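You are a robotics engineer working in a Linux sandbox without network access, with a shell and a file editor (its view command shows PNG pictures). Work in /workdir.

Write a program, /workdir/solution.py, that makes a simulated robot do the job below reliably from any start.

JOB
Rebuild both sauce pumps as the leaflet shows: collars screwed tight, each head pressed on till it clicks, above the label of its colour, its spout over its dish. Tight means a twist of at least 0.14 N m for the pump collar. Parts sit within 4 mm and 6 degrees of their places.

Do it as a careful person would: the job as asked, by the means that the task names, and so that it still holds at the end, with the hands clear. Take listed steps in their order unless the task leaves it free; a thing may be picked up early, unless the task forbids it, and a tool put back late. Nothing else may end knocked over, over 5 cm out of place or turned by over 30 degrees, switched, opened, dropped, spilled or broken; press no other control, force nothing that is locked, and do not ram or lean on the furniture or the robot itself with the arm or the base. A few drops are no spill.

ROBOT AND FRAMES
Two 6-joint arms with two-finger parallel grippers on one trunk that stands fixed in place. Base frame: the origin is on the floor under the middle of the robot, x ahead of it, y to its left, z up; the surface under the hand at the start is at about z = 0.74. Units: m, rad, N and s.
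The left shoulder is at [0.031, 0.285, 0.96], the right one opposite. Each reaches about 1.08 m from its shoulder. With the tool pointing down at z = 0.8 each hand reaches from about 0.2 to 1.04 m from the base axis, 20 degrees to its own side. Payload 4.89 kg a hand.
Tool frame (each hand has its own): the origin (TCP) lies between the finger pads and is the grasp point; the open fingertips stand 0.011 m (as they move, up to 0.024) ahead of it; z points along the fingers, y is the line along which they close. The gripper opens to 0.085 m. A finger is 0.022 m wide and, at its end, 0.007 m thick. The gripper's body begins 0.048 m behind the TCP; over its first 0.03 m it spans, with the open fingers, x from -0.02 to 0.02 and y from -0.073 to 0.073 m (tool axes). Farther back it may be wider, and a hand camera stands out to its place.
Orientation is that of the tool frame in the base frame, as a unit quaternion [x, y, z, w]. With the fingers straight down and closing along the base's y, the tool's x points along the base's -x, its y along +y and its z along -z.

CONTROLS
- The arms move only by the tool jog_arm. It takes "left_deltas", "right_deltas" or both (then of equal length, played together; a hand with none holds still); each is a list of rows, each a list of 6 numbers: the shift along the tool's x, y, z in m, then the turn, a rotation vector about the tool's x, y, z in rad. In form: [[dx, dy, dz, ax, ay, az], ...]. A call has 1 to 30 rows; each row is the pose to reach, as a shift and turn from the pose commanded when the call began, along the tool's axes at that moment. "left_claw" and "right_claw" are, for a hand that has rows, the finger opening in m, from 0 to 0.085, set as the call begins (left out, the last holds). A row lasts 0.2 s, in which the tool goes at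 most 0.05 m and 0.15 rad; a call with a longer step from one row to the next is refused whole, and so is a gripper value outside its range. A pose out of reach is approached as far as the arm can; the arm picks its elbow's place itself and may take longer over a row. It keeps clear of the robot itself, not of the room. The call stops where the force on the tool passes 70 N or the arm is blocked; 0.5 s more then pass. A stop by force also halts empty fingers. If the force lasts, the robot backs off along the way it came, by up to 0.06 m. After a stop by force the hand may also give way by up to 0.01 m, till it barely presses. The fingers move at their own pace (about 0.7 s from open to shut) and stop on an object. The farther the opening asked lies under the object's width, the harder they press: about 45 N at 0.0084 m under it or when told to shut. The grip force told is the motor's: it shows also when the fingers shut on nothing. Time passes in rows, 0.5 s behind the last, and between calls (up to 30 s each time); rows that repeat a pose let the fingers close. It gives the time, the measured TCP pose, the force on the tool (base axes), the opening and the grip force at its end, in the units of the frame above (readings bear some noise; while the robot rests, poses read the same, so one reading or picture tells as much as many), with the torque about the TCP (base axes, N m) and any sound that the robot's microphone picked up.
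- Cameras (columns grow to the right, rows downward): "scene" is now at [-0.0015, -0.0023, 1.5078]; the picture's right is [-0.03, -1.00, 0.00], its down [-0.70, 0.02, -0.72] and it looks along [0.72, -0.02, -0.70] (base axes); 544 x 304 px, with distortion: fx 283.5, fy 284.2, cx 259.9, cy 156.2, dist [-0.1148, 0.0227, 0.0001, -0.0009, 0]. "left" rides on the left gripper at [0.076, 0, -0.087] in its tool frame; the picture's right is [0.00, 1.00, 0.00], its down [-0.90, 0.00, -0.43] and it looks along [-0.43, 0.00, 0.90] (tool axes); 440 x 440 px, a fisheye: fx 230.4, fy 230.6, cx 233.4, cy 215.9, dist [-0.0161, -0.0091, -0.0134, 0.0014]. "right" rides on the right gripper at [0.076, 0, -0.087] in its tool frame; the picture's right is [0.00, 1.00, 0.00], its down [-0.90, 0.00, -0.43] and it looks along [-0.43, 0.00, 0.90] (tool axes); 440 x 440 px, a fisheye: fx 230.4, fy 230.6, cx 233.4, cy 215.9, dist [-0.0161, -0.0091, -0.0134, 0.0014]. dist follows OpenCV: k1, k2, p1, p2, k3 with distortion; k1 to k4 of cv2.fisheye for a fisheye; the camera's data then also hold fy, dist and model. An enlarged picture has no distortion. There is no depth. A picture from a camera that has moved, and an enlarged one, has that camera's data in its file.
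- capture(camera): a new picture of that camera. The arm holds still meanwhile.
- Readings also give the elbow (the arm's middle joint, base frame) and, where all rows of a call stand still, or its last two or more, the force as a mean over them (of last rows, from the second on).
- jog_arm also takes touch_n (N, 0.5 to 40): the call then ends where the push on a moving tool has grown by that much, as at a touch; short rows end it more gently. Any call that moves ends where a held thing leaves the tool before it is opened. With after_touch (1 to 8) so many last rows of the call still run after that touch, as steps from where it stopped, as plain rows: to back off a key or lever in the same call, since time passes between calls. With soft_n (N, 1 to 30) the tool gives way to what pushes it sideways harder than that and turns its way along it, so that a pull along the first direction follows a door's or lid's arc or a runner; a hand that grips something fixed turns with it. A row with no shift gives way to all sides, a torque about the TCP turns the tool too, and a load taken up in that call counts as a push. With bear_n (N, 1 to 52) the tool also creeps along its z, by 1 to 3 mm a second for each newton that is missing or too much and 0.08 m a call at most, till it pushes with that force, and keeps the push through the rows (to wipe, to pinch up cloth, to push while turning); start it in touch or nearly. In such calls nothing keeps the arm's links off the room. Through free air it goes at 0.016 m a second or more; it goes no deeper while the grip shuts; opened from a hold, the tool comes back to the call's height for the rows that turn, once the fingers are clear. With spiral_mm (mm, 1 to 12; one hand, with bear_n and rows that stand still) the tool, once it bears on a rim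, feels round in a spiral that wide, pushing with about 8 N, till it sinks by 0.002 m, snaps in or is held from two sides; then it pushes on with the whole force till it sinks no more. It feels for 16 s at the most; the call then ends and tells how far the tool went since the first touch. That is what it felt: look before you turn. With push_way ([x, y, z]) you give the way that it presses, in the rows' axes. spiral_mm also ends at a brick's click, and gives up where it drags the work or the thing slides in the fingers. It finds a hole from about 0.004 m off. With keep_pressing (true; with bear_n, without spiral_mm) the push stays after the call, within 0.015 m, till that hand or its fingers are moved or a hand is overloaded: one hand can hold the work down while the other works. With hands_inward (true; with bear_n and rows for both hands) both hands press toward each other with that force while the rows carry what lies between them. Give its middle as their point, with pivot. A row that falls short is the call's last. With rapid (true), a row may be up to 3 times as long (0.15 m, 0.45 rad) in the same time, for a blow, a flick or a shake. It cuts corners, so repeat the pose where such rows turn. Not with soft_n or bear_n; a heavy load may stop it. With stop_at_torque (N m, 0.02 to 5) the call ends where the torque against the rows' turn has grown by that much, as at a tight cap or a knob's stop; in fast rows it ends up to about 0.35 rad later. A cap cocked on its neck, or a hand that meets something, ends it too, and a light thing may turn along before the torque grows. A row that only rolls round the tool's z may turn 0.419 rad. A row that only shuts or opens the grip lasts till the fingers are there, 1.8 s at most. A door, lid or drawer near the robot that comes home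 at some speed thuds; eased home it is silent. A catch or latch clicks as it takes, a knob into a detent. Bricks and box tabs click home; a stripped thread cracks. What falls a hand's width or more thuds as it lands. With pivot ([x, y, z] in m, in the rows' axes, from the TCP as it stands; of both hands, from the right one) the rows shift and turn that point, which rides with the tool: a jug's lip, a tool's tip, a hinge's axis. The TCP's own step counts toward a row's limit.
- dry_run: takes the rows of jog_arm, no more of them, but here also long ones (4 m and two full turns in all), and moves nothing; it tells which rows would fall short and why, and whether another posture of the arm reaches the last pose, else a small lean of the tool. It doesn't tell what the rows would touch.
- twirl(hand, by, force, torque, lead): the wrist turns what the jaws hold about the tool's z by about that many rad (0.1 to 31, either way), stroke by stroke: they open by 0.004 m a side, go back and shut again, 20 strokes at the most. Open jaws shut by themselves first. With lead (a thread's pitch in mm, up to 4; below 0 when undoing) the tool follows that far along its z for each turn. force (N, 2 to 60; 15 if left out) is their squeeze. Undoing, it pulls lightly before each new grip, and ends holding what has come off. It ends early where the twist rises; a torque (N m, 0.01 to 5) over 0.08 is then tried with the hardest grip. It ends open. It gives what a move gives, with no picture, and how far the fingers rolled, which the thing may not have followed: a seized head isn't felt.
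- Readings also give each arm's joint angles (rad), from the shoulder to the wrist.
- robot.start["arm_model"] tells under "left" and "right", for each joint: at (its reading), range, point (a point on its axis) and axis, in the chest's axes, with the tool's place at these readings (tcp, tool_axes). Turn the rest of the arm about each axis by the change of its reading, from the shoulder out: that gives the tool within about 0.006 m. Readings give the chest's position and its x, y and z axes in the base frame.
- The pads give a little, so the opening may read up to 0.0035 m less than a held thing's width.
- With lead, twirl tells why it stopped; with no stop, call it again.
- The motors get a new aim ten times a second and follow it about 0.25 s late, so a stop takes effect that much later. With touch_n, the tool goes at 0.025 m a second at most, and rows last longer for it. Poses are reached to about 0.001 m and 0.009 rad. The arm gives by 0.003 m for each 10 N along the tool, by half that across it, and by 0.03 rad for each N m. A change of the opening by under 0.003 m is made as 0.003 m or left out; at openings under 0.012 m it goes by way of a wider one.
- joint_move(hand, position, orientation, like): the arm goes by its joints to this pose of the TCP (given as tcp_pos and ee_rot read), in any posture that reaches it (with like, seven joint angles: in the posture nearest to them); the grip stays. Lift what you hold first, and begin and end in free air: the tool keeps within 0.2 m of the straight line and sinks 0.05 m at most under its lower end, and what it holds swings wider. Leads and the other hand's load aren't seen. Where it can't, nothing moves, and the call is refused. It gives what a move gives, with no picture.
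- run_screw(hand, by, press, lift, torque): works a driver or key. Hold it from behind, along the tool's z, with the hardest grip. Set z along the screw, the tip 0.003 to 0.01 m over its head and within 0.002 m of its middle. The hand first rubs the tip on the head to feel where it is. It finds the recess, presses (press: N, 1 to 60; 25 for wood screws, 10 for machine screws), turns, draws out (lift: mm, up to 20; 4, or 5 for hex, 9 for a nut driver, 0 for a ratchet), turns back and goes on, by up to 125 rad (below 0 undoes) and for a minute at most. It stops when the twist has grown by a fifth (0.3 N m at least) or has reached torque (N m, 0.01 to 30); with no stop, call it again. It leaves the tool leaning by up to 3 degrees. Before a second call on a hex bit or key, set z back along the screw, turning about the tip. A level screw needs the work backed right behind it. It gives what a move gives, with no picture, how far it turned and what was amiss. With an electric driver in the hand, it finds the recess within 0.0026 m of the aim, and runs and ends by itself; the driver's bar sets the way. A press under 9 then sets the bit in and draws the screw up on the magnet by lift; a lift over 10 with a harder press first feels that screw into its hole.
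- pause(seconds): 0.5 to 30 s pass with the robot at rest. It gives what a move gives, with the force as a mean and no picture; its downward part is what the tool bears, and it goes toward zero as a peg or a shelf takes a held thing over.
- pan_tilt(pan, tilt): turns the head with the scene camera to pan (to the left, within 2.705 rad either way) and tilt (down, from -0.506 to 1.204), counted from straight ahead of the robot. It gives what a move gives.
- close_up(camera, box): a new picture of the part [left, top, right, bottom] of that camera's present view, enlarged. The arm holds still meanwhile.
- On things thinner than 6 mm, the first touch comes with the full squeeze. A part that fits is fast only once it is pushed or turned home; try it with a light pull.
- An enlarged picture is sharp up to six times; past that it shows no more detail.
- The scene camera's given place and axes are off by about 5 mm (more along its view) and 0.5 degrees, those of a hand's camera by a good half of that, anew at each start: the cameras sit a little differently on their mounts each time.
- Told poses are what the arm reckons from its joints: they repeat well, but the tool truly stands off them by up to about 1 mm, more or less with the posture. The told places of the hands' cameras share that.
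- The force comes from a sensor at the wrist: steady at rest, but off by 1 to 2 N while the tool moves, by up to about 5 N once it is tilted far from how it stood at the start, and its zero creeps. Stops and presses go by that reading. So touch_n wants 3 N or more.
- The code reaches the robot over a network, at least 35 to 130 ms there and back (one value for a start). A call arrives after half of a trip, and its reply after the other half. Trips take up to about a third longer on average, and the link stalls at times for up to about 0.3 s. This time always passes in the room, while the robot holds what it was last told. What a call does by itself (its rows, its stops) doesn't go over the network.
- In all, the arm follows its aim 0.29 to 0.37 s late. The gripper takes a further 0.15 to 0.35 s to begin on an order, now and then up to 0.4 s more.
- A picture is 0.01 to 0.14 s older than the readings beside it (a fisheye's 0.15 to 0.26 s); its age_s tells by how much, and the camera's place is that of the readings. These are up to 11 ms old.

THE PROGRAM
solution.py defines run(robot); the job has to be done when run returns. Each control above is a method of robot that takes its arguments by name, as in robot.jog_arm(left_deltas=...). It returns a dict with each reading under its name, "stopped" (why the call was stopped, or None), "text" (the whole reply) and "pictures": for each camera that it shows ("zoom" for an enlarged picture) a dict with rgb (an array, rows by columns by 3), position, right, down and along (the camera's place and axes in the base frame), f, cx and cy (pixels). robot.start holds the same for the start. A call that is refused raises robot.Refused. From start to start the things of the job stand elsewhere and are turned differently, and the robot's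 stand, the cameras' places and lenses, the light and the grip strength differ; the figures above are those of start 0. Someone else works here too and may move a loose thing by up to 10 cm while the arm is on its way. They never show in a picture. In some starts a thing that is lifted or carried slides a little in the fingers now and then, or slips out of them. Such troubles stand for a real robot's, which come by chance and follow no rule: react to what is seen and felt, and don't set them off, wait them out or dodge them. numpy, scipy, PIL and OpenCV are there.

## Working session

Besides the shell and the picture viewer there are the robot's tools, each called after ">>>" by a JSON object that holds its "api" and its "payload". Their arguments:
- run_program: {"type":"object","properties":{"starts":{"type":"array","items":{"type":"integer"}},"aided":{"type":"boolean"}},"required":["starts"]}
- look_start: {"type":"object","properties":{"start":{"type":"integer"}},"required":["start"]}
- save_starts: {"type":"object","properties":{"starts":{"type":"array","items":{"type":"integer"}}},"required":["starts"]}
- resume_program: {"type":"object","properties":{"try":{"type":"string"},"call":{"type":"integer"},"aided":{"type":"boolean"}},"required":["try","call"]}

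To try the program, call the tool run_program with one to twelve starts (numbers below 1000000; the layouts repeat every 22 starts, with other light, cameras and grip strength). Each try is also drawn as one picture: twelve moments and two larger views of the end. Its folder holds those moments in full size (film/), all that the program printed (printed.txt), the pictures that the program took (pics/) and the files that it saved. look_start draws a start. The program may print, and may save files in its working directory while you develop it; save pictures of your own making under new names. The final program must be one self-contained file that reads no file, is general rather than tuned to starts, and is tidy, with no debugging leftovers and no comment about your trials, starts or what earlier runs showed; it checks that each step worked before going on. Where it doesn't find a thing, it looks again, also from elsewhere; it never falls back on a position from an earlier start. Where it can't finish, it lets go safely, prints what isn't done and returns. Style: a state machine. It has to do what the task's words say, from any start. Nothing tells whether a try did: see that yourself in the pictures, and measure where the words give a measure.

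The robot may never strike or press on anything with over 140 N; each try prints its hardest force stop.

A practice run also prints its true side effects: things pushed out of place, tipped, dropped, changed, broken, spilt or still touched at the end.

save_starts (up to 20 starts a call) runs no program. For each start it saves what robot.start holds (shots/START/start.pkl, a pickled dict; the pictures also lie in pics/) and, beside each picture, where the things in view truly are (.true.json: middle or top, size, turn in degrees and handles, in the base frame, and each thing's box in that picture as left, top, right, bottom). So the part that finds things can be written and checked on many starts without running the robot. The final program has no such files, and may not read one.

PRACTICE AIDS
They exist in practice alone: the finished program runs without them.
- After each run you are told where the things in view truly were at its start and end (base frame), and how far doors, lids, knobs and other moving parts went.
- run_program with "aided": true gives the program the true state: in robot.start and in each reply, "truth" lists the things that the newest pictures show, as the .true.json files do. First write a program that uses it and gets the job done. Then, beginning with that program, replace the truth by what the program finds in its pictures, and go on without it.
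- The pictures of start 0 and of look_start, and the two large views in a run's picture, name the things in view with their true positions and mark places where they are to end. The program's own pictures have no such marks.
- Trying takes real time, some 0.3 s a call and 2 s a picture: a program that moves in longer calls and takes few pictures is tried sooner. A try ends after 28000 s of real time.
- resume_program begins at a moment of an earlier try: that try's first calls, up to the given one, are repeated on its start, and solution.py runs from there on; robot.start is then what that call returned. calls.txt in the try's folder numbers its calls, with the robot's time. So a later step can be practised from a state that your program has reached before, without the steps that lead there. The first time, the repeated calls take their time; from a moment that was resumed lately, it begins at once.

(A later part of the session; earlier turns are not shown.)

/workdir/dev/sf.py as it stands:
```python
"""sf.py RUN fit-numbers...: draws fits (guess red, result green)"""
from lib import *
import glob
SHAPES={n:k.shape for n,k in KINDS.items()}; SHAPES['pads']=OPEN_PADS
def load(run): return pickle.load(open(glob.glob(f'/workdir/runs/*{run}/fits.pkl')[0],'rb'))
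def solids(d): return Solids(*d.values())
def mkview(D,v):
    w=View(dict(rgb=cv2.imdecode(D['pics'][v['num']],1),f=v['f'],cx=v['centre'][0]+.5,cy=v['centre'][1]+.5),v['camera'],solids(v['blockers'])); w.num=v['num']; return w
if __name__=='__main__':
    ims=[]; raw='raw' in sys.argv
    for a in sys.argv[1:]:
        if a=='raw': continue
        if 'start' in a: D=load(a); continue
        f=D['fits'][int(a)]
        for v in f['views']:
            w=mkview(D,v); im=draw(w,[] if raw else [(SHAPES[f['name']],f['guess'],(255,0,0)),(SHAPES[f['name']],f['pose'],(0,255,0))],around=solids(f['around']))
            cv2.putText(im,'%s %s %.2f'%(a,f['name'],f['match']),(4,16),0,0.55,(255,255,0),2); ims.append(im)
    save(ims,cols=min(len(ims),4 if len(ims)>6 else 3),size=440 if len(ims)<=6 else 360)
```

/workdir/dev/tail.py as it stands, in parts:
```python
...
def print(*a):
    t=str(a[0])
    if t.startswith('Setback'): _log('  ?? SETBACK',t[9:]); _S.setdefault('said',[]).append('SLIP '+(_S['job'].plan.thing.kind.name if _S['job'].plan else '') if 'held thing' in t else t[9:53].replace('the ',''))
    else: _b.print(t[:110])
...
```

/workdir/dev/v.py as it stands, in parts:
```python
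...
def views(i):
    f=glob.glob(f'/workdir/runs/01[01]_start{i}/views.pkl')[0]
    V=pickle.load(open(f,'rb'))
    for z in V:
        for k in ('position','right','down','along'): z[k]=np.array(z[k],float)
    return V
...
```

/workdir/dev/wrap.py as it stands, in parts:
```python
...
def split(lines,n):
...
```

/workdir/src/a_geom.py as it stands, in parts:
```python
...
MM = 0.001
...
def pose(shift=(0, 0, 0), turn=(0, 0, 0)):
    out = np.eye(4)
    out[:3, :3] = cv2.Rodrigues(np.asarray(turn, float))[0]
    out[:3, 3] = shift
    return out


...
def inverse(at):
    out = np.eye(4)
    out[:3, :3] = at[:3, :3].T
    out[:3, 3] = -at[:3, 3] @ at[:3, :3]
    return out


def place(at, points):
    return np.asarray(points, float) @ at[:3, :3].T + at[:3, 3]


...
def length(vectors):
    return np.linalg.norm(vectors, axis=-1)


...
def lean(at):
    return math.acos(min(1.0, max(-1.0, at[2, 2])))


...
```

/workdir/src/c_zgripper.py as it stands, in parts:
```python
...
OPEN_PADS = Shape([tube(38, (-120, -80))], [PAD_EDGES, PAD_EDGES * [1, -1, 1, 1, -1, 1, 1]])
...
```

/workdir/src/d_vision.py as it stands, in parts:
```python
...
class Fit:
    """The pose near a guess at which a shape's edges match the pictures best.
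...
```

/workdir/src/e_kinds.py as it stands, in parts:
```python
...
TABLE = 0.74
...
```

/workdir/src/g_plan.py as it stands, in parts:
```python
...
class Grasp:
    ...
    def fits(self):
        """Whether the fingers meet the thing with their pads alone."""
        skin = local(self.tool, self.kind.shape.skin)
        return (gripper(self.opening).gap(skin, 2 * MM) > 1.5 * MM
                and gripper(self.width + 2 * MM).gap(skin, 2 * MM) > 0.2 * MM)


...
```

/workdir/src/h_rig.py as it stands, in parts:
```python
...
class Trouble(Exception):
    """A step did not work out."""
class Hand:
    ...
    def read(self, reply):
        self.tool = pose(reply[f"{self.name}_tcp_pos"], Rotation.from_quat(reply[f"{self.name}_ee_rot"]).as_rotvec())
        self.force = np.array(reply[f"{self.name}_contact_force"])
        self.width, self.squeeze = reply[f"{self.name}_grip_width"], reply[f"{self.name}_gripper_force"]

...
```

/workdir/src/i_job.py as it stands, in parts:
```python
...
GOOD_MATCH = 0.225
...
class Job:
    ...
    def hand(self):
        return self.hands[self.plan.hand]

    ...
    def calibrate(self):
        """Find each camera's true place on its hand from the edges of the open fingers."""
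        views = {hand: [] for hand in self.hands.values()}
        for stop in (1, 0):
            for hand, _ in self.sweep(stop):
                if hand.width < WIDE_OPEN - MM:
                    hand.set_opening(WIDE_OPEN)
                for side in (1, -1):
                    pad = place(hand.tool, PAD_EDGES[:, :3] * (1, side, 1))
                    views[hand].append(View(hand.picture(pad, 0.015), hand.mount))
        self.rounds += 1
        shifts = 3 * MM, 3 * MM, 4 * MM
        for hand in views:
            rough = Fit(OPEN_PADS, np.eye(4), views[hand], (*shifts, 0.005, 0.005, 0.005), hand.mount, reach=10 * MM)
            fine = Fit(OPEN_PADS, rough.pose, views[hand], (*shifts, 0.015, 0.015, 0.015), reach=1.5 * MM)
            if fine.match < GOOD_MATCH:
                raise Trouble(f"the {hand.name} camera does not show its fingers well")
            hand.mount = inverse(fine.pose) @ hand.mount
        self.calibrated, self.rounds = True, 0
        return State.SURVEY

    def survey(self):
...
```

```bash
cd /workdir && grep -n -B3 -A22 "^PRESS" runs/021_start55/log.txt | cut -c1-200 | head -40; grep -h -o "heard: [a-z ,]*" runs/*/log.txt | sort | uniq -c; awk '/^[A-Z]/{s=$1} /heard: .*snap/{print s}' runs/*/log.txt | sort | uniq -c; grep -n "def locate" -B30 -A25 src/f_search.py | tail -60
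```

```text
609-    fit256 piston [326, 328] m0.54 n61 d [0.0 -0.0 0.1] [-0.3 0.0 0.0] at [841.3 -166.7 95.1] err[-0.7 -0.4 0.6] yaw 15.1/163.0 tilt 0.3/0
610-INSERT 770s (real 751) 
611-      #329 772s jog_a r n6 {'touch_n': 6.0} [841.1 -166.4 971.1] F [-0.6 0.4 0.2] T [-0.05 -0.10 0.02] w39.4/35 stopped in row 6 (right hand): the force on the tool changed 
612:PRESS 772s (real 756) 
613-      #330 774s jog_a r n6  [841.4 -165.8 968.8] F [-1.1 -0.1 14.0] T [-0.05 -0.03 0.01] w39.4/34  
614-      #331 776s jog_a r n6  [841.5 -165.8 964.5] F [-2.7 -0.4 22.2] T [-0.09 0.00 0.00] w39.4/36  
615-      #332 777s jog_a r n2  [841.6 -165.7 964.5] F [-2.4 -0.3 21.1] T [-0.09 0.00 0.01] w39.4/35  
616-      #333 779s jog_a r n6  [841.7 -165.9 964.6] F [0.1 -0.1 3.8] T [0.02 -0.10 0.01] w39.4/35  
617-RELEASE 779s (real 775) 
618-      #334 780s jog_a r n1 {'right_claw': 0.052000000000000005} [841.7 -165.9 964.6] F [-0.4 0.0 -0.2] T [-0.01 -0.05 0.00] w52.0/0  
619-      #335 782s jog_a r n4  [840.7 -166.2 1013.1] F [0.4 0.3 -0.4] T [-0.06 0.06 0.00] w52.0/0  
620-INSPECT 782s (real 779) 
621-    fit257 red head [336] m0.62 n109 d [-0.8 -0.9 -1.3] [-0.5 -1.1 0.1] at [841.4 -167.1 170.6] 
622-CHOOSE 782s (real 780) 
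623-APPROACH 782s (real 780) cream head right pitch -10 at [707 84 742] -> cream head of the left pump [840 -53 917] cost 0.38
624-      #337 786s jog_a r n14  [698.5 80.2 843.8] F [-1.0 -0.5 0.0] T [0.05 -0.14 -0.01] w52.0/0  
625-    fit258 cream head [338] m0.53 n114 d [0.6 -0.2 -1.1] [1.7 -0.8 0.8] at [707.5 83.9 1.9] err[-2.6 -0.7 3.6] yaw -26.7/-26.0 tilt 0.8/3
626-GRIP 786s (real 783) 
627-      #339 789s jog_a r n8 {'touch_n': 6.0} [704.9 82.3 795.2] F [-0.6 -0.5 -0.4] T [0.08 -0.10 0.02] w52.0/0  
628-      #340 791s jog_a r n1 {'right_claw': 0.03} [704.9 82.3 795.4] F [-0.7 -0.6 -0.5] T [0.09 -0.10 0.03] w39.1/42  
629-      #341 792s jog_a r n3  [704.9 82.2 829.6] F [-1.1 -0.6 -1.2] T [0.10 -0.18 0.00] w39.1/42  
630-CARRY 792s (real 787) 
631-      #342 802s jog_a r n22  [838.6 -81.9 999.0] F [-0.1 -0.1 -0.6] T [0.00 0.00 0.01] w39.1/42  
632-    fit259 piston [343] m0.67 n48 d [-1.8 1.7 -0.0] [0.1 0.1 0.0] at [839.0 -54.1 95.0] err[-0.9 -0.1 0.5] yaw 30.5/-168.0 tilt 0.1/0
633-AIM 802s (real 798) 
634-      #344 803s jog_a r n3  [836.5 -53.6 989.4] F [-0.1 -0.6 -1.1] T [0.07 -0.04 0.04] w39.1/42  
--
638-    fit263 piston [343, 345] m0.64 n63 d [-0.0 0.0 0.1] [0.1 0.1 -0.0] at [839.0 -54.1 95.1] err[-0.9 -0.1 0.6] yaw 30.5/-168.0 tilt 0.1/0
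639-INSERT 803s (real 801) 
640-      #346 806s jog_a r n6 {'touch_n': 6.0} [837.1 -52.6 972.5] F [-0.2 -0.4 -1.3] T [0.06 -0.03 0.03] w39.1/42 stopped in row 6 (right hand): the force on the tool changed 
641:PRESS 806s (real 807) 
642-      #347 808s jog_a r n6  [837.3 -52.2 972.2] F [-3.5 -0.4 14.5] T [-0.07 0.08 0.00] w39.1/42  
643-      #348 809s jog_a r n6  [837.5 -52.3 970.2] F [-4.7 -0.4 23.6] T [-0.03 0.19 0.00] w39.1/42  
644-      #349 811s jog_a r n6  [837.2 -52.3 969.1] F [-5.9 -0.9 36.0] T [-0.11 0.19 0.01] w39.1/42  
645-      #350 813s jog_a r n5  [838.7 -52.6 964.3] F [-4.8 -1.6 38.3] T [-0.09 0.03 0.02] w39.1/43  ['heard: snap']
646-      #351 815s jog_a r n6  [838.9 -52.8 964.4] F [-3.0 -0.9 23.7] T [0.04 -0.03 0.04] w39.1/42  
647-      #352 817s jog_a r n7  [838.3 -52.6 964.6] F [0.9 -0.5 3.7] T [0.05 -0.19 0.03] w39.1/43  
648-RELEASE 817s (real 843) 
649-      #353 819s jog_a r n1 {'right_claw': 0.052000000000000005} [838.2 -52.5 964.6] F [-0.2 -0.4 -0.3] T [0.04 -0.02 0.03] w51.7/0  
650-      #354 821s jog_a r n4  [830.0 -48.8 1011.3] F [-0.9 -1.0 -0.6] T [0.11 -0.12 0.03] w51.7/0  
    176 heard: snap
    229 heard: thud
      5 heard: thud, thud
      2 heard: thud, thud, thud
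    176 PRESS
246-    if fallen and kind.sway:
247-        fits.append((0.06, fit_kind(kind, thing.pose, views, *leaning)))
248-        if on_end and any(is_upside_down(rest) for rest, _ in kind.rests):
249-            fits.append((0.02, fit_kind(kind, thing.pose @ turned_about(kind.centre, turn_y(HALF)), views, *resting)))
250-    return max(fits, key=lambda option: option[1].score - option[0])[1]
251-
252-
253-def find_spout(at, views, around):
254-    """The twist of a head that best puts its spout on a narrow bar, no bluer than what lies beside it, and the
255-    support for that: from -1 where the views show no bar, over 0 where they show nothing, to 1."""
256-    twists = np.linspace(-HALF, HALF, 240, endpoint=False)
257-    middles = np.array([place(at @ turn_z(twist), SPOUT) for twist in twists])
258-    votes, counts = np.zeros(len(twists)), np.zeros(len(twists))
259-    for view in views:
260-        across = unit(np.cross(middles[:, -1:] - middles[:, :1], view.eye - middles))
261-        points = middles[:, :, None] + across[:, :, None] * np.array([[-8], [8], [-2], [0], [2]]) * MM
262-        colours = view.sample(cv2.GaussianBlur(view.image, (0, 0), 0.8), points.reshape(len(twists), -1, 3))
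263-        left, right, inside = np.split(colours.reshape(points.shape), [1, 2], axis=2)
264-        steps = inside - left, inside - right
265-        steely = np.minimum(*(step[..., 0] - step[..., 2] for step in steps)) > -0.2
266-        contrast = np.sqrt(np.maximum((steps[0] * steps[1]).sum(axis=3) * steely, 0)).max(axis=2)
267-        hidden = (KNOB.moved(at) + view.blockers + around).grown(2 * MM).hide(view.eye, middles.reshape(-1, 3))
268-        shown = view.covers(middles) & ~hidden.reshape(contrast.shape)
269-        votes += (ramp(contrast, 0.08, 0.25) * shown).sum(axis=1)
270-        counts += shown.sum(axis=1)
271-    support = sum(np.roll(votes / (counts + 6), step) for step in (-1, 0, 1)) / 3
272-    best = (support + 0.45 * (np.abs(twists) < 0.2)).argmax()
273-    return twists[best], support[best]
274-
275-
276:def locate(thing, views, others, play, rise=1.5 * MM, fallen=False):
277-    """Fit a thing among the others. A head's knob fits whichever way it points, so its spout is sought all round."""
278-    around = solids_of([other for other in others if other is not thing], thing.centre(), thing.kind.radius + 0.1)
279-    fit = fit_resting(thing, views, around, play, rise, fallen)
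280-    if "head" in thing.kind.name and abs(fit.pose[2, 2]) > 0.7:
281-        twist, support = find_spout(fit.pose, views, around)
282-        if abs(twist) > 0.2:
283-            fit = fit_resting(Thing(thing.kind, fit.pose @ turn_z(twist), None), views, around, play, rise, fallen)
284-        fit.score += 0.2 * min(support - 0.2, 0.0)
285-        fit.match *= support > -0.15
286-    return fit
```

```bash
cd /workdir && sed -n 200,589p src/g_plan.py
```

```text
    grasp: Grasp
    goal: np.ndarray
    seat: Seat = None


class Stroke(NamedTuple):
    """Push a thing along the table with the shut fingers, from one tool pose to another."""
    hand: str
    start: np.ndarray
    end: np.ndarray


class Picker(NamedTuple):
    """The grasps on offer, cheapest first, and what each costs for a hand."""
    grasps: list
    cost: object


def backed(tool, distance=STAND_OFF):
    return tool @ lift(-distance)


def at_height(at, height):
    return lift(height - at[2, 3]) @ at


def distance(start, goal):
    """How far apart two poses are, with a turn counted by the arc at a finger's length."""
    return length(goal[:3, 3] - start[:3, 3]) + 0.1 * length(rotation_vector(inverse(start) @ goal))


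def headings(period):
    return [turn_z(angle) for angle in np.arange(0, FULL - 0.01, period or FULL / 24)]


def hangs_over(other, part):
    return any(part.solids().moved(lift(height)).grown(-MM).gap(other.skin(), MM) < 0 for height in (0.01, 0.025, 0.04))


def let_go_height(seat, goal, tool, width):
    """The seat's height, unless the fingers have to stop above the barrel's rim."""
    if seat.guide is None or seat.guide.kind.name != "barrel":
        return seat.height
    return max(seat.height, TABLE + RIM + 2 * MM + goal[2, 3] - gripper(width).moved(tool).bottom())


class Planner:
    """Chooses grasps, places and routes that the arms can reach and that keep clear of things."""

    def __init__(self, world, arms):
        self.world, self.arms = world, arms
        self.failures = Counter()

    def gap(self, hand, tool, body, cloud, limit):
        return (body.moved(tool) + self.arms[hand].links(tool)).gap(cloud, limit)

    def crowding(self, hand, tools, opening, cloud):
        """A cost for passing near things; infinite for touching them."""
        gap = 8 * MM
        for tool in tools:
            gap = min(gap, self.gap(hand, tool, gripper(opening) + CAMERA_BODY, cloud, gap))
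            if gap < 1.4 * MM:
                return math.inf
        return 1.5 * (1 - gap / (8 * MM)) ** 2

    def stop_cost(self, hand, grasp, tool, floor, rise, cloud, flattest=0.4):
        """The cost of standing at a tool pose and of leaving it, both straight up and backwards."""
        if tool[2, 2] > -flattest:
            return math.inf
        cost = max(self.arms[hand].strain(at) for at in (tool, backed(tool), lift(rise) @ tool))
        headroom = (gripper(grasp.width) + CAMERA_BODY).moved(tool).bottom() - floor
        if cost == math.inf or headroom < MM or not grasp.fits:
            return math.inf
        cost += 0.5 * max(0.0, 0.8 + tool[2, 2]) + max(0.0, 2 - headroom / MM)
        tools = [tool, backed(tool, STAND_OFF / 2), backed(tool), lift(rise / 2) @ tool, lift(rise) @ tool]
        return cost + self.crowding(hand, tools, grasp.opening, cloud)

    def picker(self, thing):
        """The ways to take hold of a thing where it is."""
        floor = thing.solids().bottom()
        cloud = self.world.cloud(thing)
        cloud = cloud[cloud[:, 2] > floor + 2 * MM]
        around = solids_of(self.world.others(thing), thing.centre(), 0.15)

        @functools.lru_cache(maxsize=None)
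        def cost(hand, grasp):
            tool = thing.pose @ grasp.tool
            total = self.stop_cost(hand, grasp, tool, floor, LIFT, cloud)
            if total < math.inf:
                total += 2 * around.hide((backed(tool) @ CAMERA)[:3, 3], thing.skin()[::25] + 3 * MM * UP).mean()
            return grasp.cost + total + 0.5 * self.failures[hand, grasp]
        return Picker(grasps(thing.kind, is_upright(thing.pose)), cost)

    def carry(self, thing, picker, goals, seat=None, steepest=math.pi, bound=math.inf):
        """The cheapest way to take a thing to one of the goal poses."""
        riders = self.world.seated() if thing is self.world.stand else []
        cloud, known, best = self.world.cloud(thing, *riders), {}, None
        for grasp in picker.grasps:
            if grasp.cost + 0.2 >= bound:
                break
            for hand in HANDS if abs(grasp.pitch) <= steepest else ():
                for goal in goals if picker.cost(hand, grasp) + 0.1 < bound else ():
                    tool = goal @ grasp.tool
                    key = hand, (np.round(tool, 4) + 0.0).tobytes()
                    if key not in known:
                        drop = let_go_height(seat, goal, tool, grasp.width) - goal[2, 3] if seat else 0.0
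                        rise = seat.entry + 0.012 - goal[2, 3] - drop if seat else LIFT
                        known[key] = self.stop_cost(hand, grasp, lift(drop) @ tool, TABLE, rise, cloud)
                    if picker.cost(hand, grasp) + known[key] < bound:
                        bound = picker.cost(hand, grasp) + known[key]
                        best = Plan(bound, thing, hand, grasp, goal, seat)
        return best

    def to_seat(self, part, picker, seat, bound=math.inf):
        """Take a part straight to a seat. One that gets fastened has to stand first, so that it is held true."""
        if not self.world.is_open(seat, part) or seat.fastens() and lean(part.pose) > 0.25:
            return None
        goals = [self.world.stand.pose @ seat.offset @ turn for turn in headings(part.kind.period)]
        under_spout = seat.step == DISH_STEP and any("head" in other.kind.name for other in self.world.seated())
        steepest = 0.9 if under_spout else 0.4 if seat.step in (DISH_STEP, COLLAR_STEP) else 0.55
        return self.carry(part, picker, goals, seat, steepest, bound)

    def spots(self, part, keep_clear, border=0.08):
        """Free places on the table, the roomiest, nearest and most central first, and clear of its edge if possible."""
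        grid = np.array([(x, y) for x in np.arange(0.56, 0.95, 0.015) for y in np.arange(-0.62, 0.62, 0.015)])
        room = cKDTree(np.concatenate([self.world.cloud(part), *keep_clear])[:, :2]).query(grid)[0]
        inside = np.array([inset(self.world.top, point) for point in grid])
        cost = (np.maximum(0.075 - room, 0) * 25 + np.maximum(border - inside, 0) * 15 + np.abs(grid[:, 1]) * 1.5
                + np.maximum(grid[:, 0] - 0.72, 0) * 4 + length(grid - part.centre()[:2]))
        chosen = []
        for index in np.argsort(cost):
            is_free = room[index] > 0.036 and inside[index] > 0.035
            if is_free and all(length(grid[index] - spot) > 0.06 for spot in chosen):
                chosen.append(grid[index])
        return chosen

    def to_table(self, part, picker, keep_clear=(), seats=(), may_lie=True):
        """Stand a part on the table, from where it can go to one of the seats; else lay it where it can be stood up."""
        cloud = np.concatenate([self.world.cloud(part), *keep_clear])
        if is_upside_down(part.pose):
            return self.turn_over(part, picker, cloud, self.spots(part, keep_clear, 0.13)[:8])
        standing = headings(ROUND)
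        lying = pose((*-part.centre()[:2], -part.solids().bottom())) @ part.pose
        lying = [turn_z(math.pi + angle - math.atan2(lying[1, 2], lying[0, 2])) @ lying
                 for angle in (0, 0.5, -0.5, 1, -1)]
        spots = [spot for spot in self.spots(part, keep_clear, 0.08 if is_upright(part.pose) else 0.12)
                 if length(spot - part.pose[:2, 3]) > 0.04 or not is_upright(part.pose)][:14 if may_lie else 4]
        for rests in [standing] + [lying] * (may_lie and not is_upright(part.pose)):
            for spot in spots:
                goals = [goal for goal in (pose((*spot, TABLE)) @ rest for rest in rests)
                         if part.shape.solids.moved(goal).gap(cloud, 0.012) >= 0.012
                         and inset(self.world.top, place(goal, part.kind.centre)) > 0.03]
                plan = self.carry(part, picker, goals)
                if plan and (not seats or self.leads_on(plan, seats)):
                    return plan
        return None

    def turn_over(self, part, picker, cloud, spots):
        """Lay a part that is upside down on its side, or else bring it so far round that it tips on to its foot."""
        picks = sorted(((picker.cost(hand, grasp), hand, grasp) for grasp in picker.grasps for hand in HANDS),
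                       key=lambda pick: pick[0])
        tilt, best = next((lean(rest) for rest, _ in part.kind.rests if 1 < lean(rest) < 2), 0.95), None
        for spot in spots:
            for (cost, hand, grasp), turn in itertools.product(picks[:150], headings(ROUND)[::2]):
                goal = pose((*spot, 0)) @ turn @ turn_y(-math.copysign(tilt, grasp.pitch)) @ inverse(grasp.pivot)
                foot = part.shape.solids.moved(goal).bottom()
                body = (gripper(grasp.opening) + CAMERA_BODY).moved(goal @ grasp.tool)
                fall = max(0.0, foot + 8 * MM - body.bottom())
                goal, cost = lift(TABLE + fall - foot) @ goal, cost + 50 * fall
                if cost < (best.cost if best else math.inf) and part.shape.solids.moved(goal).gap(cloud, 0.02) >= 0.02:
                    cost += self.stop_cost(hand, grasp, goal @ grasp.tool, TABLE, LIFT, cloud, flattest=0.05)
                    if cost < (best.cost if best else math.inf):
                        best = Plan(cost, part, hand, grasp, goal)
            if best:
                return best
        return None

    def leads_on(self, plan, seats):
        """Whether a part could go on towards one of the seats from a plan's goal."""
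        part, before = plan.thing, plan.thing.pose
        part.pose = plan.goal
        picker = self.picker(part)
        onward = (any(self.to_seat(part, picker, seat, 3.0) for seat in seats)
                  or not is_upright(part.pose) and self.to_table(part, picker, seats=seats, may_lie=False))
        part.pose = before
        return bool(onward)

    def covers(self, part):
        """The loose things that hang over a part. Of two that seem to hang over each other, the higher one does."""
        return [other for other in self.world.loose() if other is not part and hangs_over(other, part)
                and (other.centre()[2] > part.centre()[2] or not hangs_over(part, other))]

    def clear_away(self, parts, keep_clear):
        for part in parts:
            plan = None if self.covers(part) else self.to_table(part, self.picker(part), keep_clear)
            if plan:
                return plan
        covering = [other for part in parts for other in self.covers(part) if other not in parts]
        return self.clear_away(covering + parts, keep_clear) if covering else None

    def next_move(self, seats):
        """The best move towards filling one of the seats: direct, by way of the table, or clearing the way.

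        A part that is caught high on the stand comes first.
        """
        parts = [part for part in self.world.loose() if any(seat.kind is part.kind for seat in seats)]
        parts = [part for part in parts if part.solids().bottom() > TABLE + 0.03] or parts
        for part in parts:
            if part.kind.name == "spring" and part.pose[:3, 2] @ unit(part.centre() * (1, 1, 0)) > 0.3:
                part.pose = part.pose @ turned_about(part.kind.centre, turn_y(HALF))
        pickers = {part: self.picker(part) for part in parts if not self.covers(part)}
        best = None
        for (part, picker), seat in itertools.product(pickers.items(), seats):
            if seat.kind is part.kind:
                best = self.to_seat(part, picker, seat, best.cost if best else 4.0) or best
        for part, picker in pickers.items():
            best = best or self.to_table(part, picker, seats=[seat for seat in seats if seat.kind is part.kind])
        for part in parts:
            near = [other for other in self.world.loose() if other is not part
                    and part.solids().gap(other.skin(), 0.1) < 0.1]
            near.sort(key=lambda other: (other not in self.covers(part), part.solids().gap(other.skin(), 0.1)))
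            around = [part.skin() + (dx, dy, 0) for dx in (-0.04, 0.04) for dy in (-0.04, 0.04)]
            best = best or self.clear_away(near, around)
        return best

    def stroke(self, part, shift, cloud):
        """The steepest way for the tips of shut fingers to push a part along by a shift."""
        body, solids, skin, way = gripper(0.0) + CAMERA_BODY, part.solids(), part.skin(), unit(shift)
        height = solids.bottom() + 3 * MM
        behind = (*part.centre()[:2], height + 5 * MM) - np.outer(np.arange(0, 0.1, 0.002), way)
        contact = behind[np.flatnonzero(solids.distance(behind) < 6 * MM).max(initial=0)]
        turns = headings(FULL / 12)
        for tilt, bearing, roll in itertools.product((0.0, 0.3, 0.55, 0.8, 1.0), turns, turns):
            start = pose(contact - (0.016 + 0.03 * tilt) * way) @ bearing @ turn_y(tilt) @ roll @ POINTING_DOWN
            rise = height - body.moved(backed(start, fingertips(0.0))).bottom()
            if start[2, 3] + rise > height + 12 * MM:
                continue
            start = lift(rise) @ backed(start, fingertips(0.0))
            descent = [backed(start, back) for back in (STAND_OFF, STAND_OFF / 2, 0.0)]
            sweep = [pose(shift * share) @ start for share in np.linspace(0.2, 1, 5)]
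            for hand in HANDS:
                if (self.is_clear(hand, descent + sweep + [backed(sweep[-1])], body, cloud, 2 * MM)
                        and self.is_clear(hand, descent, body, skin, 3 * MM)):
                    return Stroke(hand, start, sweep[-1])
        return None

    def shove(self, part):
        """A push that brings a part which cannot be gripped further into the open."""
        solids, centre, cloud = part.solids(), part.centre(), self.world.cloud(part)
        cloud = cloud[cloud[:, 2] > solids.bottom() + 3 * MM]
        tall = cKDTree(cloud[cloud[:, 2] > TABLE + 0.06, :2])
        room = solids.gap(cloud, 4 * MM) - 3 * MM

        def cost(point):
            return (10 * max(0.0, 0.1 - tall.query(point[:2])[0]) + 4 * max(0.0, point[0] - 0.8)
                    + 15 * max(0.0, 0.09 - inset(self.world.top, point)))

        shifts = [turn[:3, 0] * span for turn in headings(ROUND) for span in (0.05, 0.09, 0.13)]
        for shift in sorted(shifts, key=lambda shift: cost(centre + shift) + 2 * length(shift)):
            if (solids.bottom() < TABLE + 0.02 and cost(centre + shift) < cost(centre) + 0.1
                    and all(solids.gap(cloud - shift * share, 4 * MM) > room for share in np.linspace(0.15, 1, 7))):
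                stroke = self.stroke(part, shift, cloud)
                if stroke:
                    return stroke
        return None

    def fastening(self, seat):
        """The easiest grasp on a part that sits in its seat; a collar is taken from straight above."""
        picker = self.picker(seat.part)
        plans = [Plan(picker.cost(hand, grasp), seat.part, hand, grasp, seat.part.pose, seat)
                 for grasp in picker.grasps if abs(grasp.pitch) <= 0.55 * (seat.step == HEAD_STEP) for hand in HANDS]
        return min((plan for plan in plans if plan.cost < math.inf), key=lambda plan: plan.cost, default=None)

    def viewpoint(self, hand, eye, target):
        """The easiest tool pose that brings a hand's camera to the eye and the target into its view."""
        cloud, best = self.world.cloud(), None
        facing = pose(eye) @ between(-UP, target - eye) @ POINTING_DOWN
        for spin, ahead in itertools.product(np.arange(24) * FULL / 24, (0.0, 0.2, 0.4)):
            tool = facing @ turn_z(spin) @ turn_x(-ahead) @ inverse(hand.mount)
            turn = length(rotation_vector(inverse(hand.tool) @ tool))
            cost = hand.arm.strain(tool) + 2 * (1 + tool[2, 2]) + 0.1 * turn
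            if cost < (best[0] if best else math.inf) and self.is_clear(hand.name, [tool], hand.body(), cloud, 0.012):
                best = cost, tool

    def works_at(self, stand, elbow=0.36):
        """Whether some hand can point straight down at each dish and pump of a stand."""
        stops = [(side * 56 * MM, y * MM, z * MM) for side in (1, -1) for y, z in ((-66.5, 145), (36, 232))]
        return all(any(arm.strain(pose(point) @ POINTING_DOWN, elbow) < math.inf for arm in self.arms.values())
                   for point in place(stand, stops))

    def stand_move(self, away_from=None):
        """The shortest slide that brings the stand within reach, and away from a part that lies too close to it.

        Parts in its way are moved first. Once the lids cover its walls, it is pulled by the tabs of one.
        """
        world, stand, loose = self.world, self.world.stand, self.world.loose()
        block = box((-112, 112), (-103, 103), (0, 105)).moved(stand.pose)
        fixed = world.cloud(stand, *loose, *world.seated())
        shifts = [np.array([x, y, 0.0]) for x in np.arange(-0.24, 0.06, 0.01) for y in np.arange(-0.2, 0.201, 0.01)]
        if away_from:
            skin = away_from.skin()
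            room = block.gap(skin, 0.2) + 0.06
            shifts = [shift for shift in shifts if block.gap(skin - shift, room) >= room]
        shifts = [shift for shift in shifts
                  if inset(world.top, stand.pose[:3, 3] + shift) > 0.105
                  and self.works_at(pose(shift) @ stand.pose, 0.41)]
        options = []
        for shift in sorted(shifts, key=length)[:160:2]:
            swept = sum((block.moved(pose(shift * share)) for share in (0.2, 0.4, 0.6, 0.8, 1)), NOTHING)
            if swept.gap(fixed, 0.01) >= block.gap(fixed, 0.01):
                blockers = [part for part in loose if swept.gap(part.skin(), 0.012) < block.gap(part.skin(), 0.012)]
                options.append((length(shift) + 0.03 * len(blockers), shift, swept, blockers))
        picker, covered = self.picker(stand), any(part.kind.name == "lid" for part in world.seated())
        for _, shift, swept, blockers in sorted(options, key=lambda option: option[0])[:12]:
            def pull_cost(hand, grasp):
                off_centre = place(stand.pose, grasp.pivot[:3, 3] - (0, 0.02, 0)) - stand.pose[:3, 3]
                lever = np.cross(off_centre, unit(shift))[2]
                return picker.cost(hand, grasp) + 15 * abs(lever) if (grasp.width > 0.04) == covered else math.inf
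            plan = (self.clear_away(blockers, [swept.grown(0.02).skin(0.015)]) if blockers
                    else self.carry(stand, Picker(picker.grasps, pull_cost), [pose(shift) @ stand.pose], steepest=0.9))
            if plan:
                return plan
        return None

    def is_clear(self, hand, path, body, cloud, margin):
        return (all(self.arms[hand].strain(tool, 0.2) < math.inf for tool in path)
                and all(self.gap(hand, tool, body, cloud, margin) >= margin
                        and body.moved(tool).bottom() > TABLE + margin
                        for tool in path))

    def slack(self, hand, tool, body, cloud):
        """The margin that can be asked for on the way to or from a tight place."""
        return min(4 * MM, self.gap(hand, tool, body, cloud, 5 * MM) - MM, body.moved(tool).bottom() - TABLE - MM)

    def is_passable(self, hand, start, corners, goal, body, cloud, margin):
        """Whether the way through the corners keeps the margin, and its first and last leg what they can of it."""
        line = self.arms[hand].line
        across = corners[:1] + [tool for leg in zip(corners, corners[1:]) for tool in line(*leg, 0.03)]
        ends = (start, line(start, corners[0], 0.015)), (goal, line(corners[-1], goal, 0.015)[:-1])
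        return (self.is_clear(hand, across, body, cloud, margin)
                and all(self.is_clear(hand, leg, body, cloud, self.slack(hand, end, body, cloud)) for end, leg in ends))

    def route(self, hand, start, goal, body, cloud):
        """Corners of a way to the goal: straight if that is free, else up, across and down."""
        arm = self.arms[hand]
        slack = min(self.slack(hand, end, body, cloud) for end in (start, goal))
        margin = min(0.018, slack + 0.08 * max(0.0, distance(start, goal) - 0.03))
        if self.is_clear(hand, arm.line(start, goal, 0.02), body, cloud, margin):
            return [goal]
        vias = itertools.product(np.arange(0, 0.3, 0.03), (0, 0.04, 0.09, 0.16))
        for rise, pull in sorted(vias, key=lambda via: via[0] + 2 * via[1]):
            corners = []
            for end in (start, goal):
                inward = unit((arm.base - end[:3, 3]) * (1, 1, 0))
                corner = at_height(end, max(start[2, 3], goal[2, 3]) + rise)
                corners.append(pose(inward * pull) @ corner if arm.solve(corner)[2] < 0.8 else corner)
            if self.is_passable(hand, start, corners, goal, body, cloud, 0.018):
                return corners + [goal]
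        return None

    def lift_off(self, hand, tool, body, cloud):
        """Where to lift a load to: out of what it sits in, and inward if it is near the table's edge."""
        point, top = tool[:3, 3], self.world.top
        inward = unit(np.array([inset(top, point + step) - inset(top, point - step) for step in 0.05 * np.eye(3)]))
        slanted = pose(LIFT * UP + inward * np.clip(0.1 - inset(top, point), 0, 0.045)) @ tool
        if self.is_clear(hand, self.arms[hand].line(tool, slanted, 0.012), body, cloud, 4 * MM):
            return slanted
        lifted = [lift(height) @ tool for height in np.arange(LIFT, 0.15, 0.02)]
        return next((at for at in lifted if self.is_clear(hand, [at], body, cloud, 2 * MM)), lifted[0])

    def low_route(self, hand, start, goal, body, cloud):
        """A way for a load that keeps it low and away from the table's edge, so that a slip does little harm."""
        straight = [start] + self.arms[hand].line(start, goal, 0.028)
        aside = np.cross(UP, unit((goal - start)[:3, 3] * (1, 1, 0)))
        best, least = None, math.inf
        for detour in (0.0, 0.05, -0.05, 0.1, -0.1, 0.16, -0.16):
            way = [pose(aside * detour * math.sin(angle)) @ tool
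                   for tool, angle in zip(straight, np.linspace(0, math.pi, len(straight)))]
            way = [lift(TABLE + LIFT - body.moved(tool).bottom()) @ tool for tool in way]
            rises = [next((rise for rise in np.linspace(0, 0.54, 14) ** 2
                           if self.is_clear(hand, [lift(rise) @ tool], body, cloud, 0.022)), 1.0) for tool in way]
            rises = grey_closing(maximum_filter1d(rises, 3), 5)
            way = [lift(rise) @ tool for rise, tool in zip(rises, way)]
            points = np.array([tool[:3, 3] for tool in way])
            exposure = 1 + 4 * np.clip(1 - np.array([inset(self.world.top, point) for point in points]) / 0.15, 0, 2)
            risk = ((LIFT + rises) * exposure)[1:] @ (length(np.diff(points, axis=0)) + 0.005)
            if risk < least and self.is_passable(hand, start, way, goal, body, cloud, 8 * MM):
                best, least = way + [goal], risk
        return best
```

```bash
cd /workdir && cat > dev/headstat.py <<'E'
from sf import *
rows=[]
for p in sorted(glob.glob('/workdir/runs/*/fits.pkl')):
    if p.split('/')[3]<'022': continue
    F=pickle.load(open(p,'rb'))['fits']; groups={}
    for i,f in enumerate(F):
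        if f['state']=='inspect' and 'head' in f['name'] and len(f['views'])>1 and f['pose'][2,3]>TABLE+.15: groups.setdefault(tuple(v['num'] for v in f['views']),[]).append(f)
    for k,g in groups.items():
        f=max(g,key=lambda f:f['match']); P=f['pose']
        rows.append(((P[2,3]-TABLE)*1000,math.degrees(lean(P)),(place(P,(0,0,.044))[2]-TABLE)*1000-44,f['match'],p.split('/')[3],f['name']))
A=np.array([r[:4] for r in rows]); print(len(A),A.mean(0),A.std(0))
for r in sorted(rows,key=lambda r:-r[0])[:8]: print('%.1f %.1f %.1f m%.2f %s %s'%r)
print()
for r in sorted(rows,key=lambda r:-r[1])[:8]: print('%.1f %.1f %.1f m%.2f %s %s'%r)
E
cd dev && OMP_NUM_THREADS=1 python3 headstat.py; sed -n 338,352p ../runs/036_start115/calls.txt | cut -c1-150; sed -n 222,250p ../src/f_search.py
```

```text
73 [171.35   6.74 168.78   0.49] [ 7.08 29.1   8.18  0.16]
216.1 179.3 128.1 m0.05 023_start69 red head
204.4 176.7 116.5 m0.11 023_start71 red head
181.5 2.7 181.5 m0.06 023_start72 red head
179.4 38.1 170.0 m0.48 024_start82 cream head
178.8 1.6 178.7 m0.05 023_start72 red head
177.2 2.1 177.2 m0.07 023_start70 red head
177.0 11.0 176.2 m0.10 023_start71 red head
175.1 5.8 174.9 m0.07 023_start70 red head

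216.1 179.3 128.1 m0.05 023_start69 red head
204.4 176.7 116.5 m0.11 023_start71 red head
179.4 38.1 170.0 m0.48 024_start82 cream head
177.0 11.0 176.2 m0.10 023_start71 red head
172.3 6.3 172.1 m0.60 036_start115 red head
175.1 5.8 174.9 m0.07 023_start70 red head
169.1 3.7 169.0 m0.55 025_start91 red head
172.0 3.5 172.0 m0.51 031_start24 cream head
338 790.8 s close_up
339 792.3 s jog_arm
340 792.4 s close_up
341 794.9 s jog_arm
342 796.8 s jog_arm
343 798.5 s jog_arm
344 800.4 s jog_arm
345 802.1 s jog_arm
346 803.8 s jog_arm
347 805.9 s jog_arm
348 807.6 s jog_arm
349 809.1 s jog_arm
350 810.4 s jog_arm
351 810.5 s close_up
352 812.7 s jog_arm
def fits_in(thing, others, share):
    """Whether no more than a share of a thing would run through the others."""
    near = solids_of(others, thing.centre(), thing.kind.radius)
    return (near.distance(place(thing.pose, thing.shape.core)) < 0).mean() < share


def fit_kind(kind, guess, views, *setting):
    """The best fit from a guess. A barrel's flange, a head's spout and a spring's wire are tried in several turns."""
    twists = (0.0, kind.twist, -kind.twist) if kind.twist and abs(guess[2, 2]) > 0.7 else (0.0,)
    close = views and all(length(view.eye - guess[:3, 3]) < 0.3 for view in views)
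    shapes = COILS if kind.name == "spring" and close else [kind.shape]
    fits = [(twist, Fit(shape, guess @ turn_z(twist), views, *setting)) for shape in shapes for twist in twists]
    return max(fits, key=lambda option: option[1].score - 0.02 * bool(option[0]))[1]


def fit_resting(thing, views, around, play, rise, fallen):
    """Fit a thing that rests on something, from near its known pose. A fallen one may lean, or be the other way up."""
    kind, centre = thing.kind, thing.centre()
    on_end = abs(thing.pose[2, 2]) > 0.8
    spin = 0.0 if kind.period == ROUND and on_end else min(0.15, 1.5 * play / kind.radius)
    pivot = pose((centre[0], centre[1], thing.solids().bottom()))
    resting = (play, play, rise, kind.sway, kind.sway, spin), pivot, around, 2 * play
    leaning = (play, play, 4 * MM, 0.2, 0.2, spin), pose(centre), around, 3 * play
    fits = [(0.0, fit_kind(kind, thing.pose, views, *resting))]
    if fallen and kind.sway:
        fits.append((0.06, fit_kind(kind, thing.pose, views, *leaning)))
        if on_end and any(is_upside_down(rest) for rest, _ in kind.rests):
            fits.append((0.02, fit_kind(kind, thing.pose @ turned_about(kind.centre, turn_y(HALF)), views, *resting)))
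    return max(fits, key=lambda option: option[1].score - option[0])[1]
```

```bash
cd /workdir && cat > dev/calstress.py <<'E'
from sf import *
rng=np.random.default_rng(int(sys.argv[1])); shifts=3*MM,3*MM,4*MM
def one(V,M,g):
    rough=Fit(OPEN_PADS,g,V,(*shifts,.005,.005,.005),g@M,reach=10*MM)
    return Fit(OPEN_PADS,rough.pose,V,(*shifts,.015,.015,.015),reach=1.5*MM)
P=sorted(glob.glob('/workdir/runs/0[23]*/fits.pkl')); rng.shuffle(P)
for p in P[:40]:
    D=pickle.load(open(p,'rb'))
    for k in (0,2):
        f,ff=D['fits'][k],D['fits'][k+1]
        if ff['match']<.6: continue
        V=[mkview(D,v) for v in f['views']]; M=inverse(ff['pose'])@f['pivot']
        for v in V: v.camera=M; v.eye=M[:3,3]
        e=rng.normal(size=3)*(3,3,6); r=rng.normal(size=3)*.005
        T=M@pose(e*MM,r)
        for v in V: v.camera=T; v.eye=T[:3,3]
        out=[]
        for s in [(0,0,0),(0,0,7),(0,0,-7),(0,0,14),(0,0,-14),(0,6,0),(0,-6,0),(6,0,0),(-6,0,0)]:
            fit=one(V,T,T@pose(np.array(s)*MM)@inverse(T)); err=(inverse(M)@inverse(fit.pose)@T)[:3,3]*1000
            out.append('%.2f/%.1f'%(fit.match,length(err)))
            if fit.match>.55: break
        if len(out)>1 or length(err)>1: print(p.split('/')[3],k,e,' '.join(out),flush=True)
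print('done')
E
cd dev && (OMP_NUM_THREADS=1 python3 calstress.py 1 > /tmp/c1.txt & OMP_NUM_THREADS=1 python3 calstress.py 2 > /tmp/c2.txt; wait); cat /tmp/c1.txt /tmp/c2.txt
```

```text
023_start68 2 [ 2.    4.57 -9.15] 0.47/0.5 0.13/16.6 0.71/0.2
020_start45 2 [  3.68   2.89 -16.27] 0.17/15.0 0.13/22.5 0.72/0.4
022_start62 0 [-1.66 -1.43 11.93] 0.22/11.5 0.73/0.3
done
024_start82 0 [ 1.65 -1.33 12.45] 0.18/10.8 0.80/0.1
034_start131 0 [ 4.09 -3.9  13.81] 0.24/10.4 0.76/0.2
020_start48 0 [ 4.35  1.65 -8.14] 0.14/9.6 0.11/11.5 0.71/0.2
020_start49 2 [-2.7   9.17 -3.42] 0.16/12.1 0.17/12.1 0.76/0.1
028_start21 0 [ 4.56  0.28 18.31] 0.24/14.5 0.73/0.2
done
```

```bash
cd /workdir && python3 - <<'E'
import re
p='src/i_job.py'; s=open(p).read()
old=s[s.index("        for hand in views:\n            rough"):s.index("        self.calibrated, self.rounds = True, 0")]
new='''        for hand in views:
            guesses = [pose(hand.mount[:3, 2] * depth) for depth in np.arange(-14, 15, 7) * MM]
            rough = max((Fit(OPEN_PADS, guess, views[hand], (*shifts, 0.005, 0.005, 0.005), guess @ hand.mount,
                             reach=10 * MM) for guess in guesses), key=lambda fit: fit.match)
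            fine = Fit(OPEN_PADS, rough.pose, views[hand], (*shifts, 0.015, 0.015, 0.015), reach=1.5 * MM)
            if fine.match < 2 * GOOD_MATCH:
                raise Trouble(f"the {hand.name} camera does not show its fingers well")
            hand.mount = inverse(fine.pose) @ hand.mount
'''
open(p,'w').write(s.replace(old,new))
E
sed -i "s/        rows.append((/        if f['match']>.25: rows.append((/" dev/headstat.py; cd dev && OMP_NUM_THREADS=1 python3 headstat.py
```

```text
65 [169.67   1.72 169.51   0.55] [1.44 4.66 0.75 0.05]
179.4 38.1 170.0 m0.48 024_start82 cream head
172.3 6.3 172.1 m0.60 036_start115 red head
172.0 3.5 172.0 m0.51 031_start24 cream head
171.2 0.5 171.2 m0.57 025_start84 cream head
170.9 0.5 170.9 m0.56 034_start3 cream head
170.6 0.1 170.6 m0.53 028_start97 cream head
170.5 0.3 170.5 m0.46 025_start84 cream head
170.4 0.6 170.4 m0.62 031_start24 red head

179.4 38.1 170.0 m0.48 024_start82 cream head
172.3 6.3 172.1 m0.60 036_start115 red head
169.1 3.7 169.0 m0.55 025_start91 red head
172.0 3.5 172.0 m0.51 031_start24 cream head
168.2 3.4 168.1 m0.52 025_start88 red head
169.3 2.9 169.2 m0.59 025_start88 red head
169.8 2.8 169.8 m0.46 028_start42 cream head
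170.2 2.5 170.2 m0.58 025_start91 red head
```

```bash
cd /workdir && cat > dev/exp_head.py <<'E'
import numpy as np, math
from scipy.spatial.transform import Rotation as R
MODE='@MODE@'
def run(robot):
    S={}
    def read(r,tag=''):
        T=np.eye(4); T[:3,:3]=R.from_quat(r['right_ee_rot']).as_matrix(); T[:3,3]=r['right_tcp_pos']; S['T']=T; S['F']=np.array(r['right_contact_force'])
        print(tag,np.round(T[:3,3]*1000,1),np.round(S['F'],1),'w%.1f'%(r['right_grip_width']*1000),'SNAP' if 'snap' in r['text'] else '',(r.get('stopped') or '')[:30]); return r
    def go(G,step,tag,**kw):
        D=np.linalg.inv(S['T'])@G; v=np.r_[D[:3,3],R.from_matrix(D[:3,:3]).as_rotvec()]; n=math.ceil(max(1,np.linalg.norm(v[:3])/step,np.linalg.norm(v[3:])/.1))
        return read(robot.jog_arm(right_deltas=[(v*k/n).tolist() for k in list(range(1,n+1))+[n]],**kw),tag)
    def sh(v): T=np.eye(4); T[:3,3]=v; return T
    def push(f,rest):
        down=-S['T'][2,:3]*(.67,.67,1); return 'snap' in go(S['T']@sh(down*.0005*(f+rest-S['F'][2])),.002,'push%d'%f)['text']
    read(robot.start,'start'); rest=S['F'][2]
    if MODE=='on':
        for f in (20,32,42,50,56,56):
            if push(f,rest): break
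        push(20,rest); push(1,rest); go(S['T'],.01,'open',right_claw=.052); go(S['T']@sh((0,0,-.05)),.04,'back')
        return
    for f in ((20,32,42,50,20,1) if MODE=='thumb' else (20,1)): push(f,rest)
    go(S['T'],.01,'open',right_claw=.052); go(S['T']@sh((0,0,-.05)),.04,'back')
    go(S['T'],.01,'shut',right_claw=0.0)
    z=S['T'][:3,2]; a=np.cross(z,(0,0,-1)); G=S['T'].copy(); G[:3,:3]=R.from_rotvec(a/np.linalg.norm(a)*math.asin(np.linalg.norm(a))).as_matrix()@G[:3,:3]; G[:3,3]=(.8416,-.0414,1.0)
    go(G,.04,'over'); rest=S['F'][2]; go(sh((0,0,-.03))@G,.01,'feel',touch_n=6.0)
    for f in (20,32,42,50,56):
        if push(f,rest): break
    push(1,rest); go(S['T']@sh((0,0,-.05)),.04,'back')
E
sed 's/@MODE@/thumb/' dev/exp_head.py > solution.py
```

```text
(no output)
```

>>> {"api": "resume_program", "payload": {"try": "036_start115", "call": 341}}

```text
start 115: the program ran to its end; ended at 824 s after 16 calls; force stops 0; side effects: none; picture: runs/037_start115/film.png
truly, at the start (base frame, m): twin pump stand middle [0.828, 0.036, 0.792], turned -97.0 degrees; pump lid middle [0.86, 0.28, 0.753], turned -89.0 degrees; pump barrel middle [0.948, 0.421, 0.801], turned 97.0 degrees; valve ball middle [0.983, 0.522, 0.748], turned 175.0 degrees; pump spring middle [0.689, 0.295, 0.765], turned 103.0 degrees; pump piston middle [0.82, 0.533, 0.749], turned -3.0 degrees; drip dish middle [0.637, 0.124, 0.748], turned 142.0 degrees; pump lid middle [1.02, -0.244, 0.753], turned -74.0 degrees; pump barrel middle [0.77, -0.13, 0.801], turned 10.0 degrees; valve ball middle [0.932, -0.382, 0.748], turned 91.0 degrees; pump spring middle [0.842, -0.247, 0.773], turned -58.0 degrees; pump piston middle [0.624, -0.229, 0.785], turned -27.0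 degrees; drip dish middle [0.761, -0.219, 0.748], turned 34.0 degrees; pump collar middle [0.743, 0.233, 0.748], turned -162.0 degrees; cream pump head middle [0.631, 0.392, 0.763], turned -21.0 degrees; pump collar middle [0.647, -0.008, 0.748], turned 41.0 degrees
truly, at the end (base frame, m): twin pump stand middle [0.81, 0.017, 0.792], turned -96.0 degrees; pump lid middle [0.852, 0.069, 0.851], turned -97.0 degrees; pump barrel middle [0.841, -0.042, 0.822], turned 83.0 degrees; pump spring middle [0.853, 0.069, 0.81], turned 73.0 degrees; pump piston middle [0.841, -0.042, 0.879], turned -78.0 degrees; drip dish middle [0.75, 0.079, 0.76], turned -74.0 degrees; pump lid middle [0.842, -0.042, 0.851], turned -97.0 degrees; pump barrel middle [0.852, 0.07, 0.822], turned 83.0 degrees; valve ball middle [0.842, -0.043, 0.775], turned 115.0 degrees; pump spring middle [0.842, -0.042, 0.81], turned -31.0 degrees; pump piston middle [0.853, 0.069, 0.879], turned -7.0 degrees; drip dish middle [0.739, -0.032, 0.76], turned -77.0 degrees; pump collar middle [0.852, 0.07, 0.879], turned -18.0 degrees; cream pump head middle [0.631, 0.392, 0.763], turned -21.0 degrees; pump collar middle [0.841, -0.042, 0.879], turned 170.0 degrees; red pump head middle [0.8, -0.037, 0.933], turned -97.0 degrees
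start [838.9 -40.5 970.9] [-0.4 -0.2  1.4] w39.5  stopped in row 6 (right hand):
push20 [839.9 -40.2 971. ] [-0.5 -1.2 17.6] w39.5  
push32 [840.3 -40.6 968.5] [-2.5 -0.6 25.8] w39.5  
push42 [840.4 -40.7 966.8] [-3.3 -2.8 37.8] w39.5  
push50 [842.  -39.9 960.9] [ 0.9 -0.1 36.9] w39.5  
push20 [842.2 -40.1 960.9] [ 1.   0.5 26.4] w39.5  
push1 [841.1 -40.  961.2] [2.1 0.8 6.7] w39.5  
open [841.1 -40.  961.2] [ 0.  -0.1  0.5] w52.1  
back [ 832.3  -37.4 1006.8] [-0.2 -0.4  0.4] w52.1  
shut [ 832.3  -37.5 1006.6] [-0.1 -0.8  0. ] w0.0  
over [ 841.7  -41.6 1000.2] [0.4 0.2 0.2] w0.0  
feel [841.5 -41.4 984.3] [0.2 0.1 1.6] w0.0  stopped in row 4 (right hand):
push20 [840.4 -41.1 983.6] [-1.3 -0.1 15.4] w0.0  
push32 [839.6 -41.2 982.4] [-4.5 -0.9 29.4] w0.0  
push42 [839.3 -41.6 980.2] [-6.3 -1.8 35.4] w0.0 SNAP 
push1 [840.7 -41.7 980.9] [-1.4 -0.2  5.7] w0.0  
back [ 841.   -42.7 1026.6] [0.1 0.  0.1] w0.0
```

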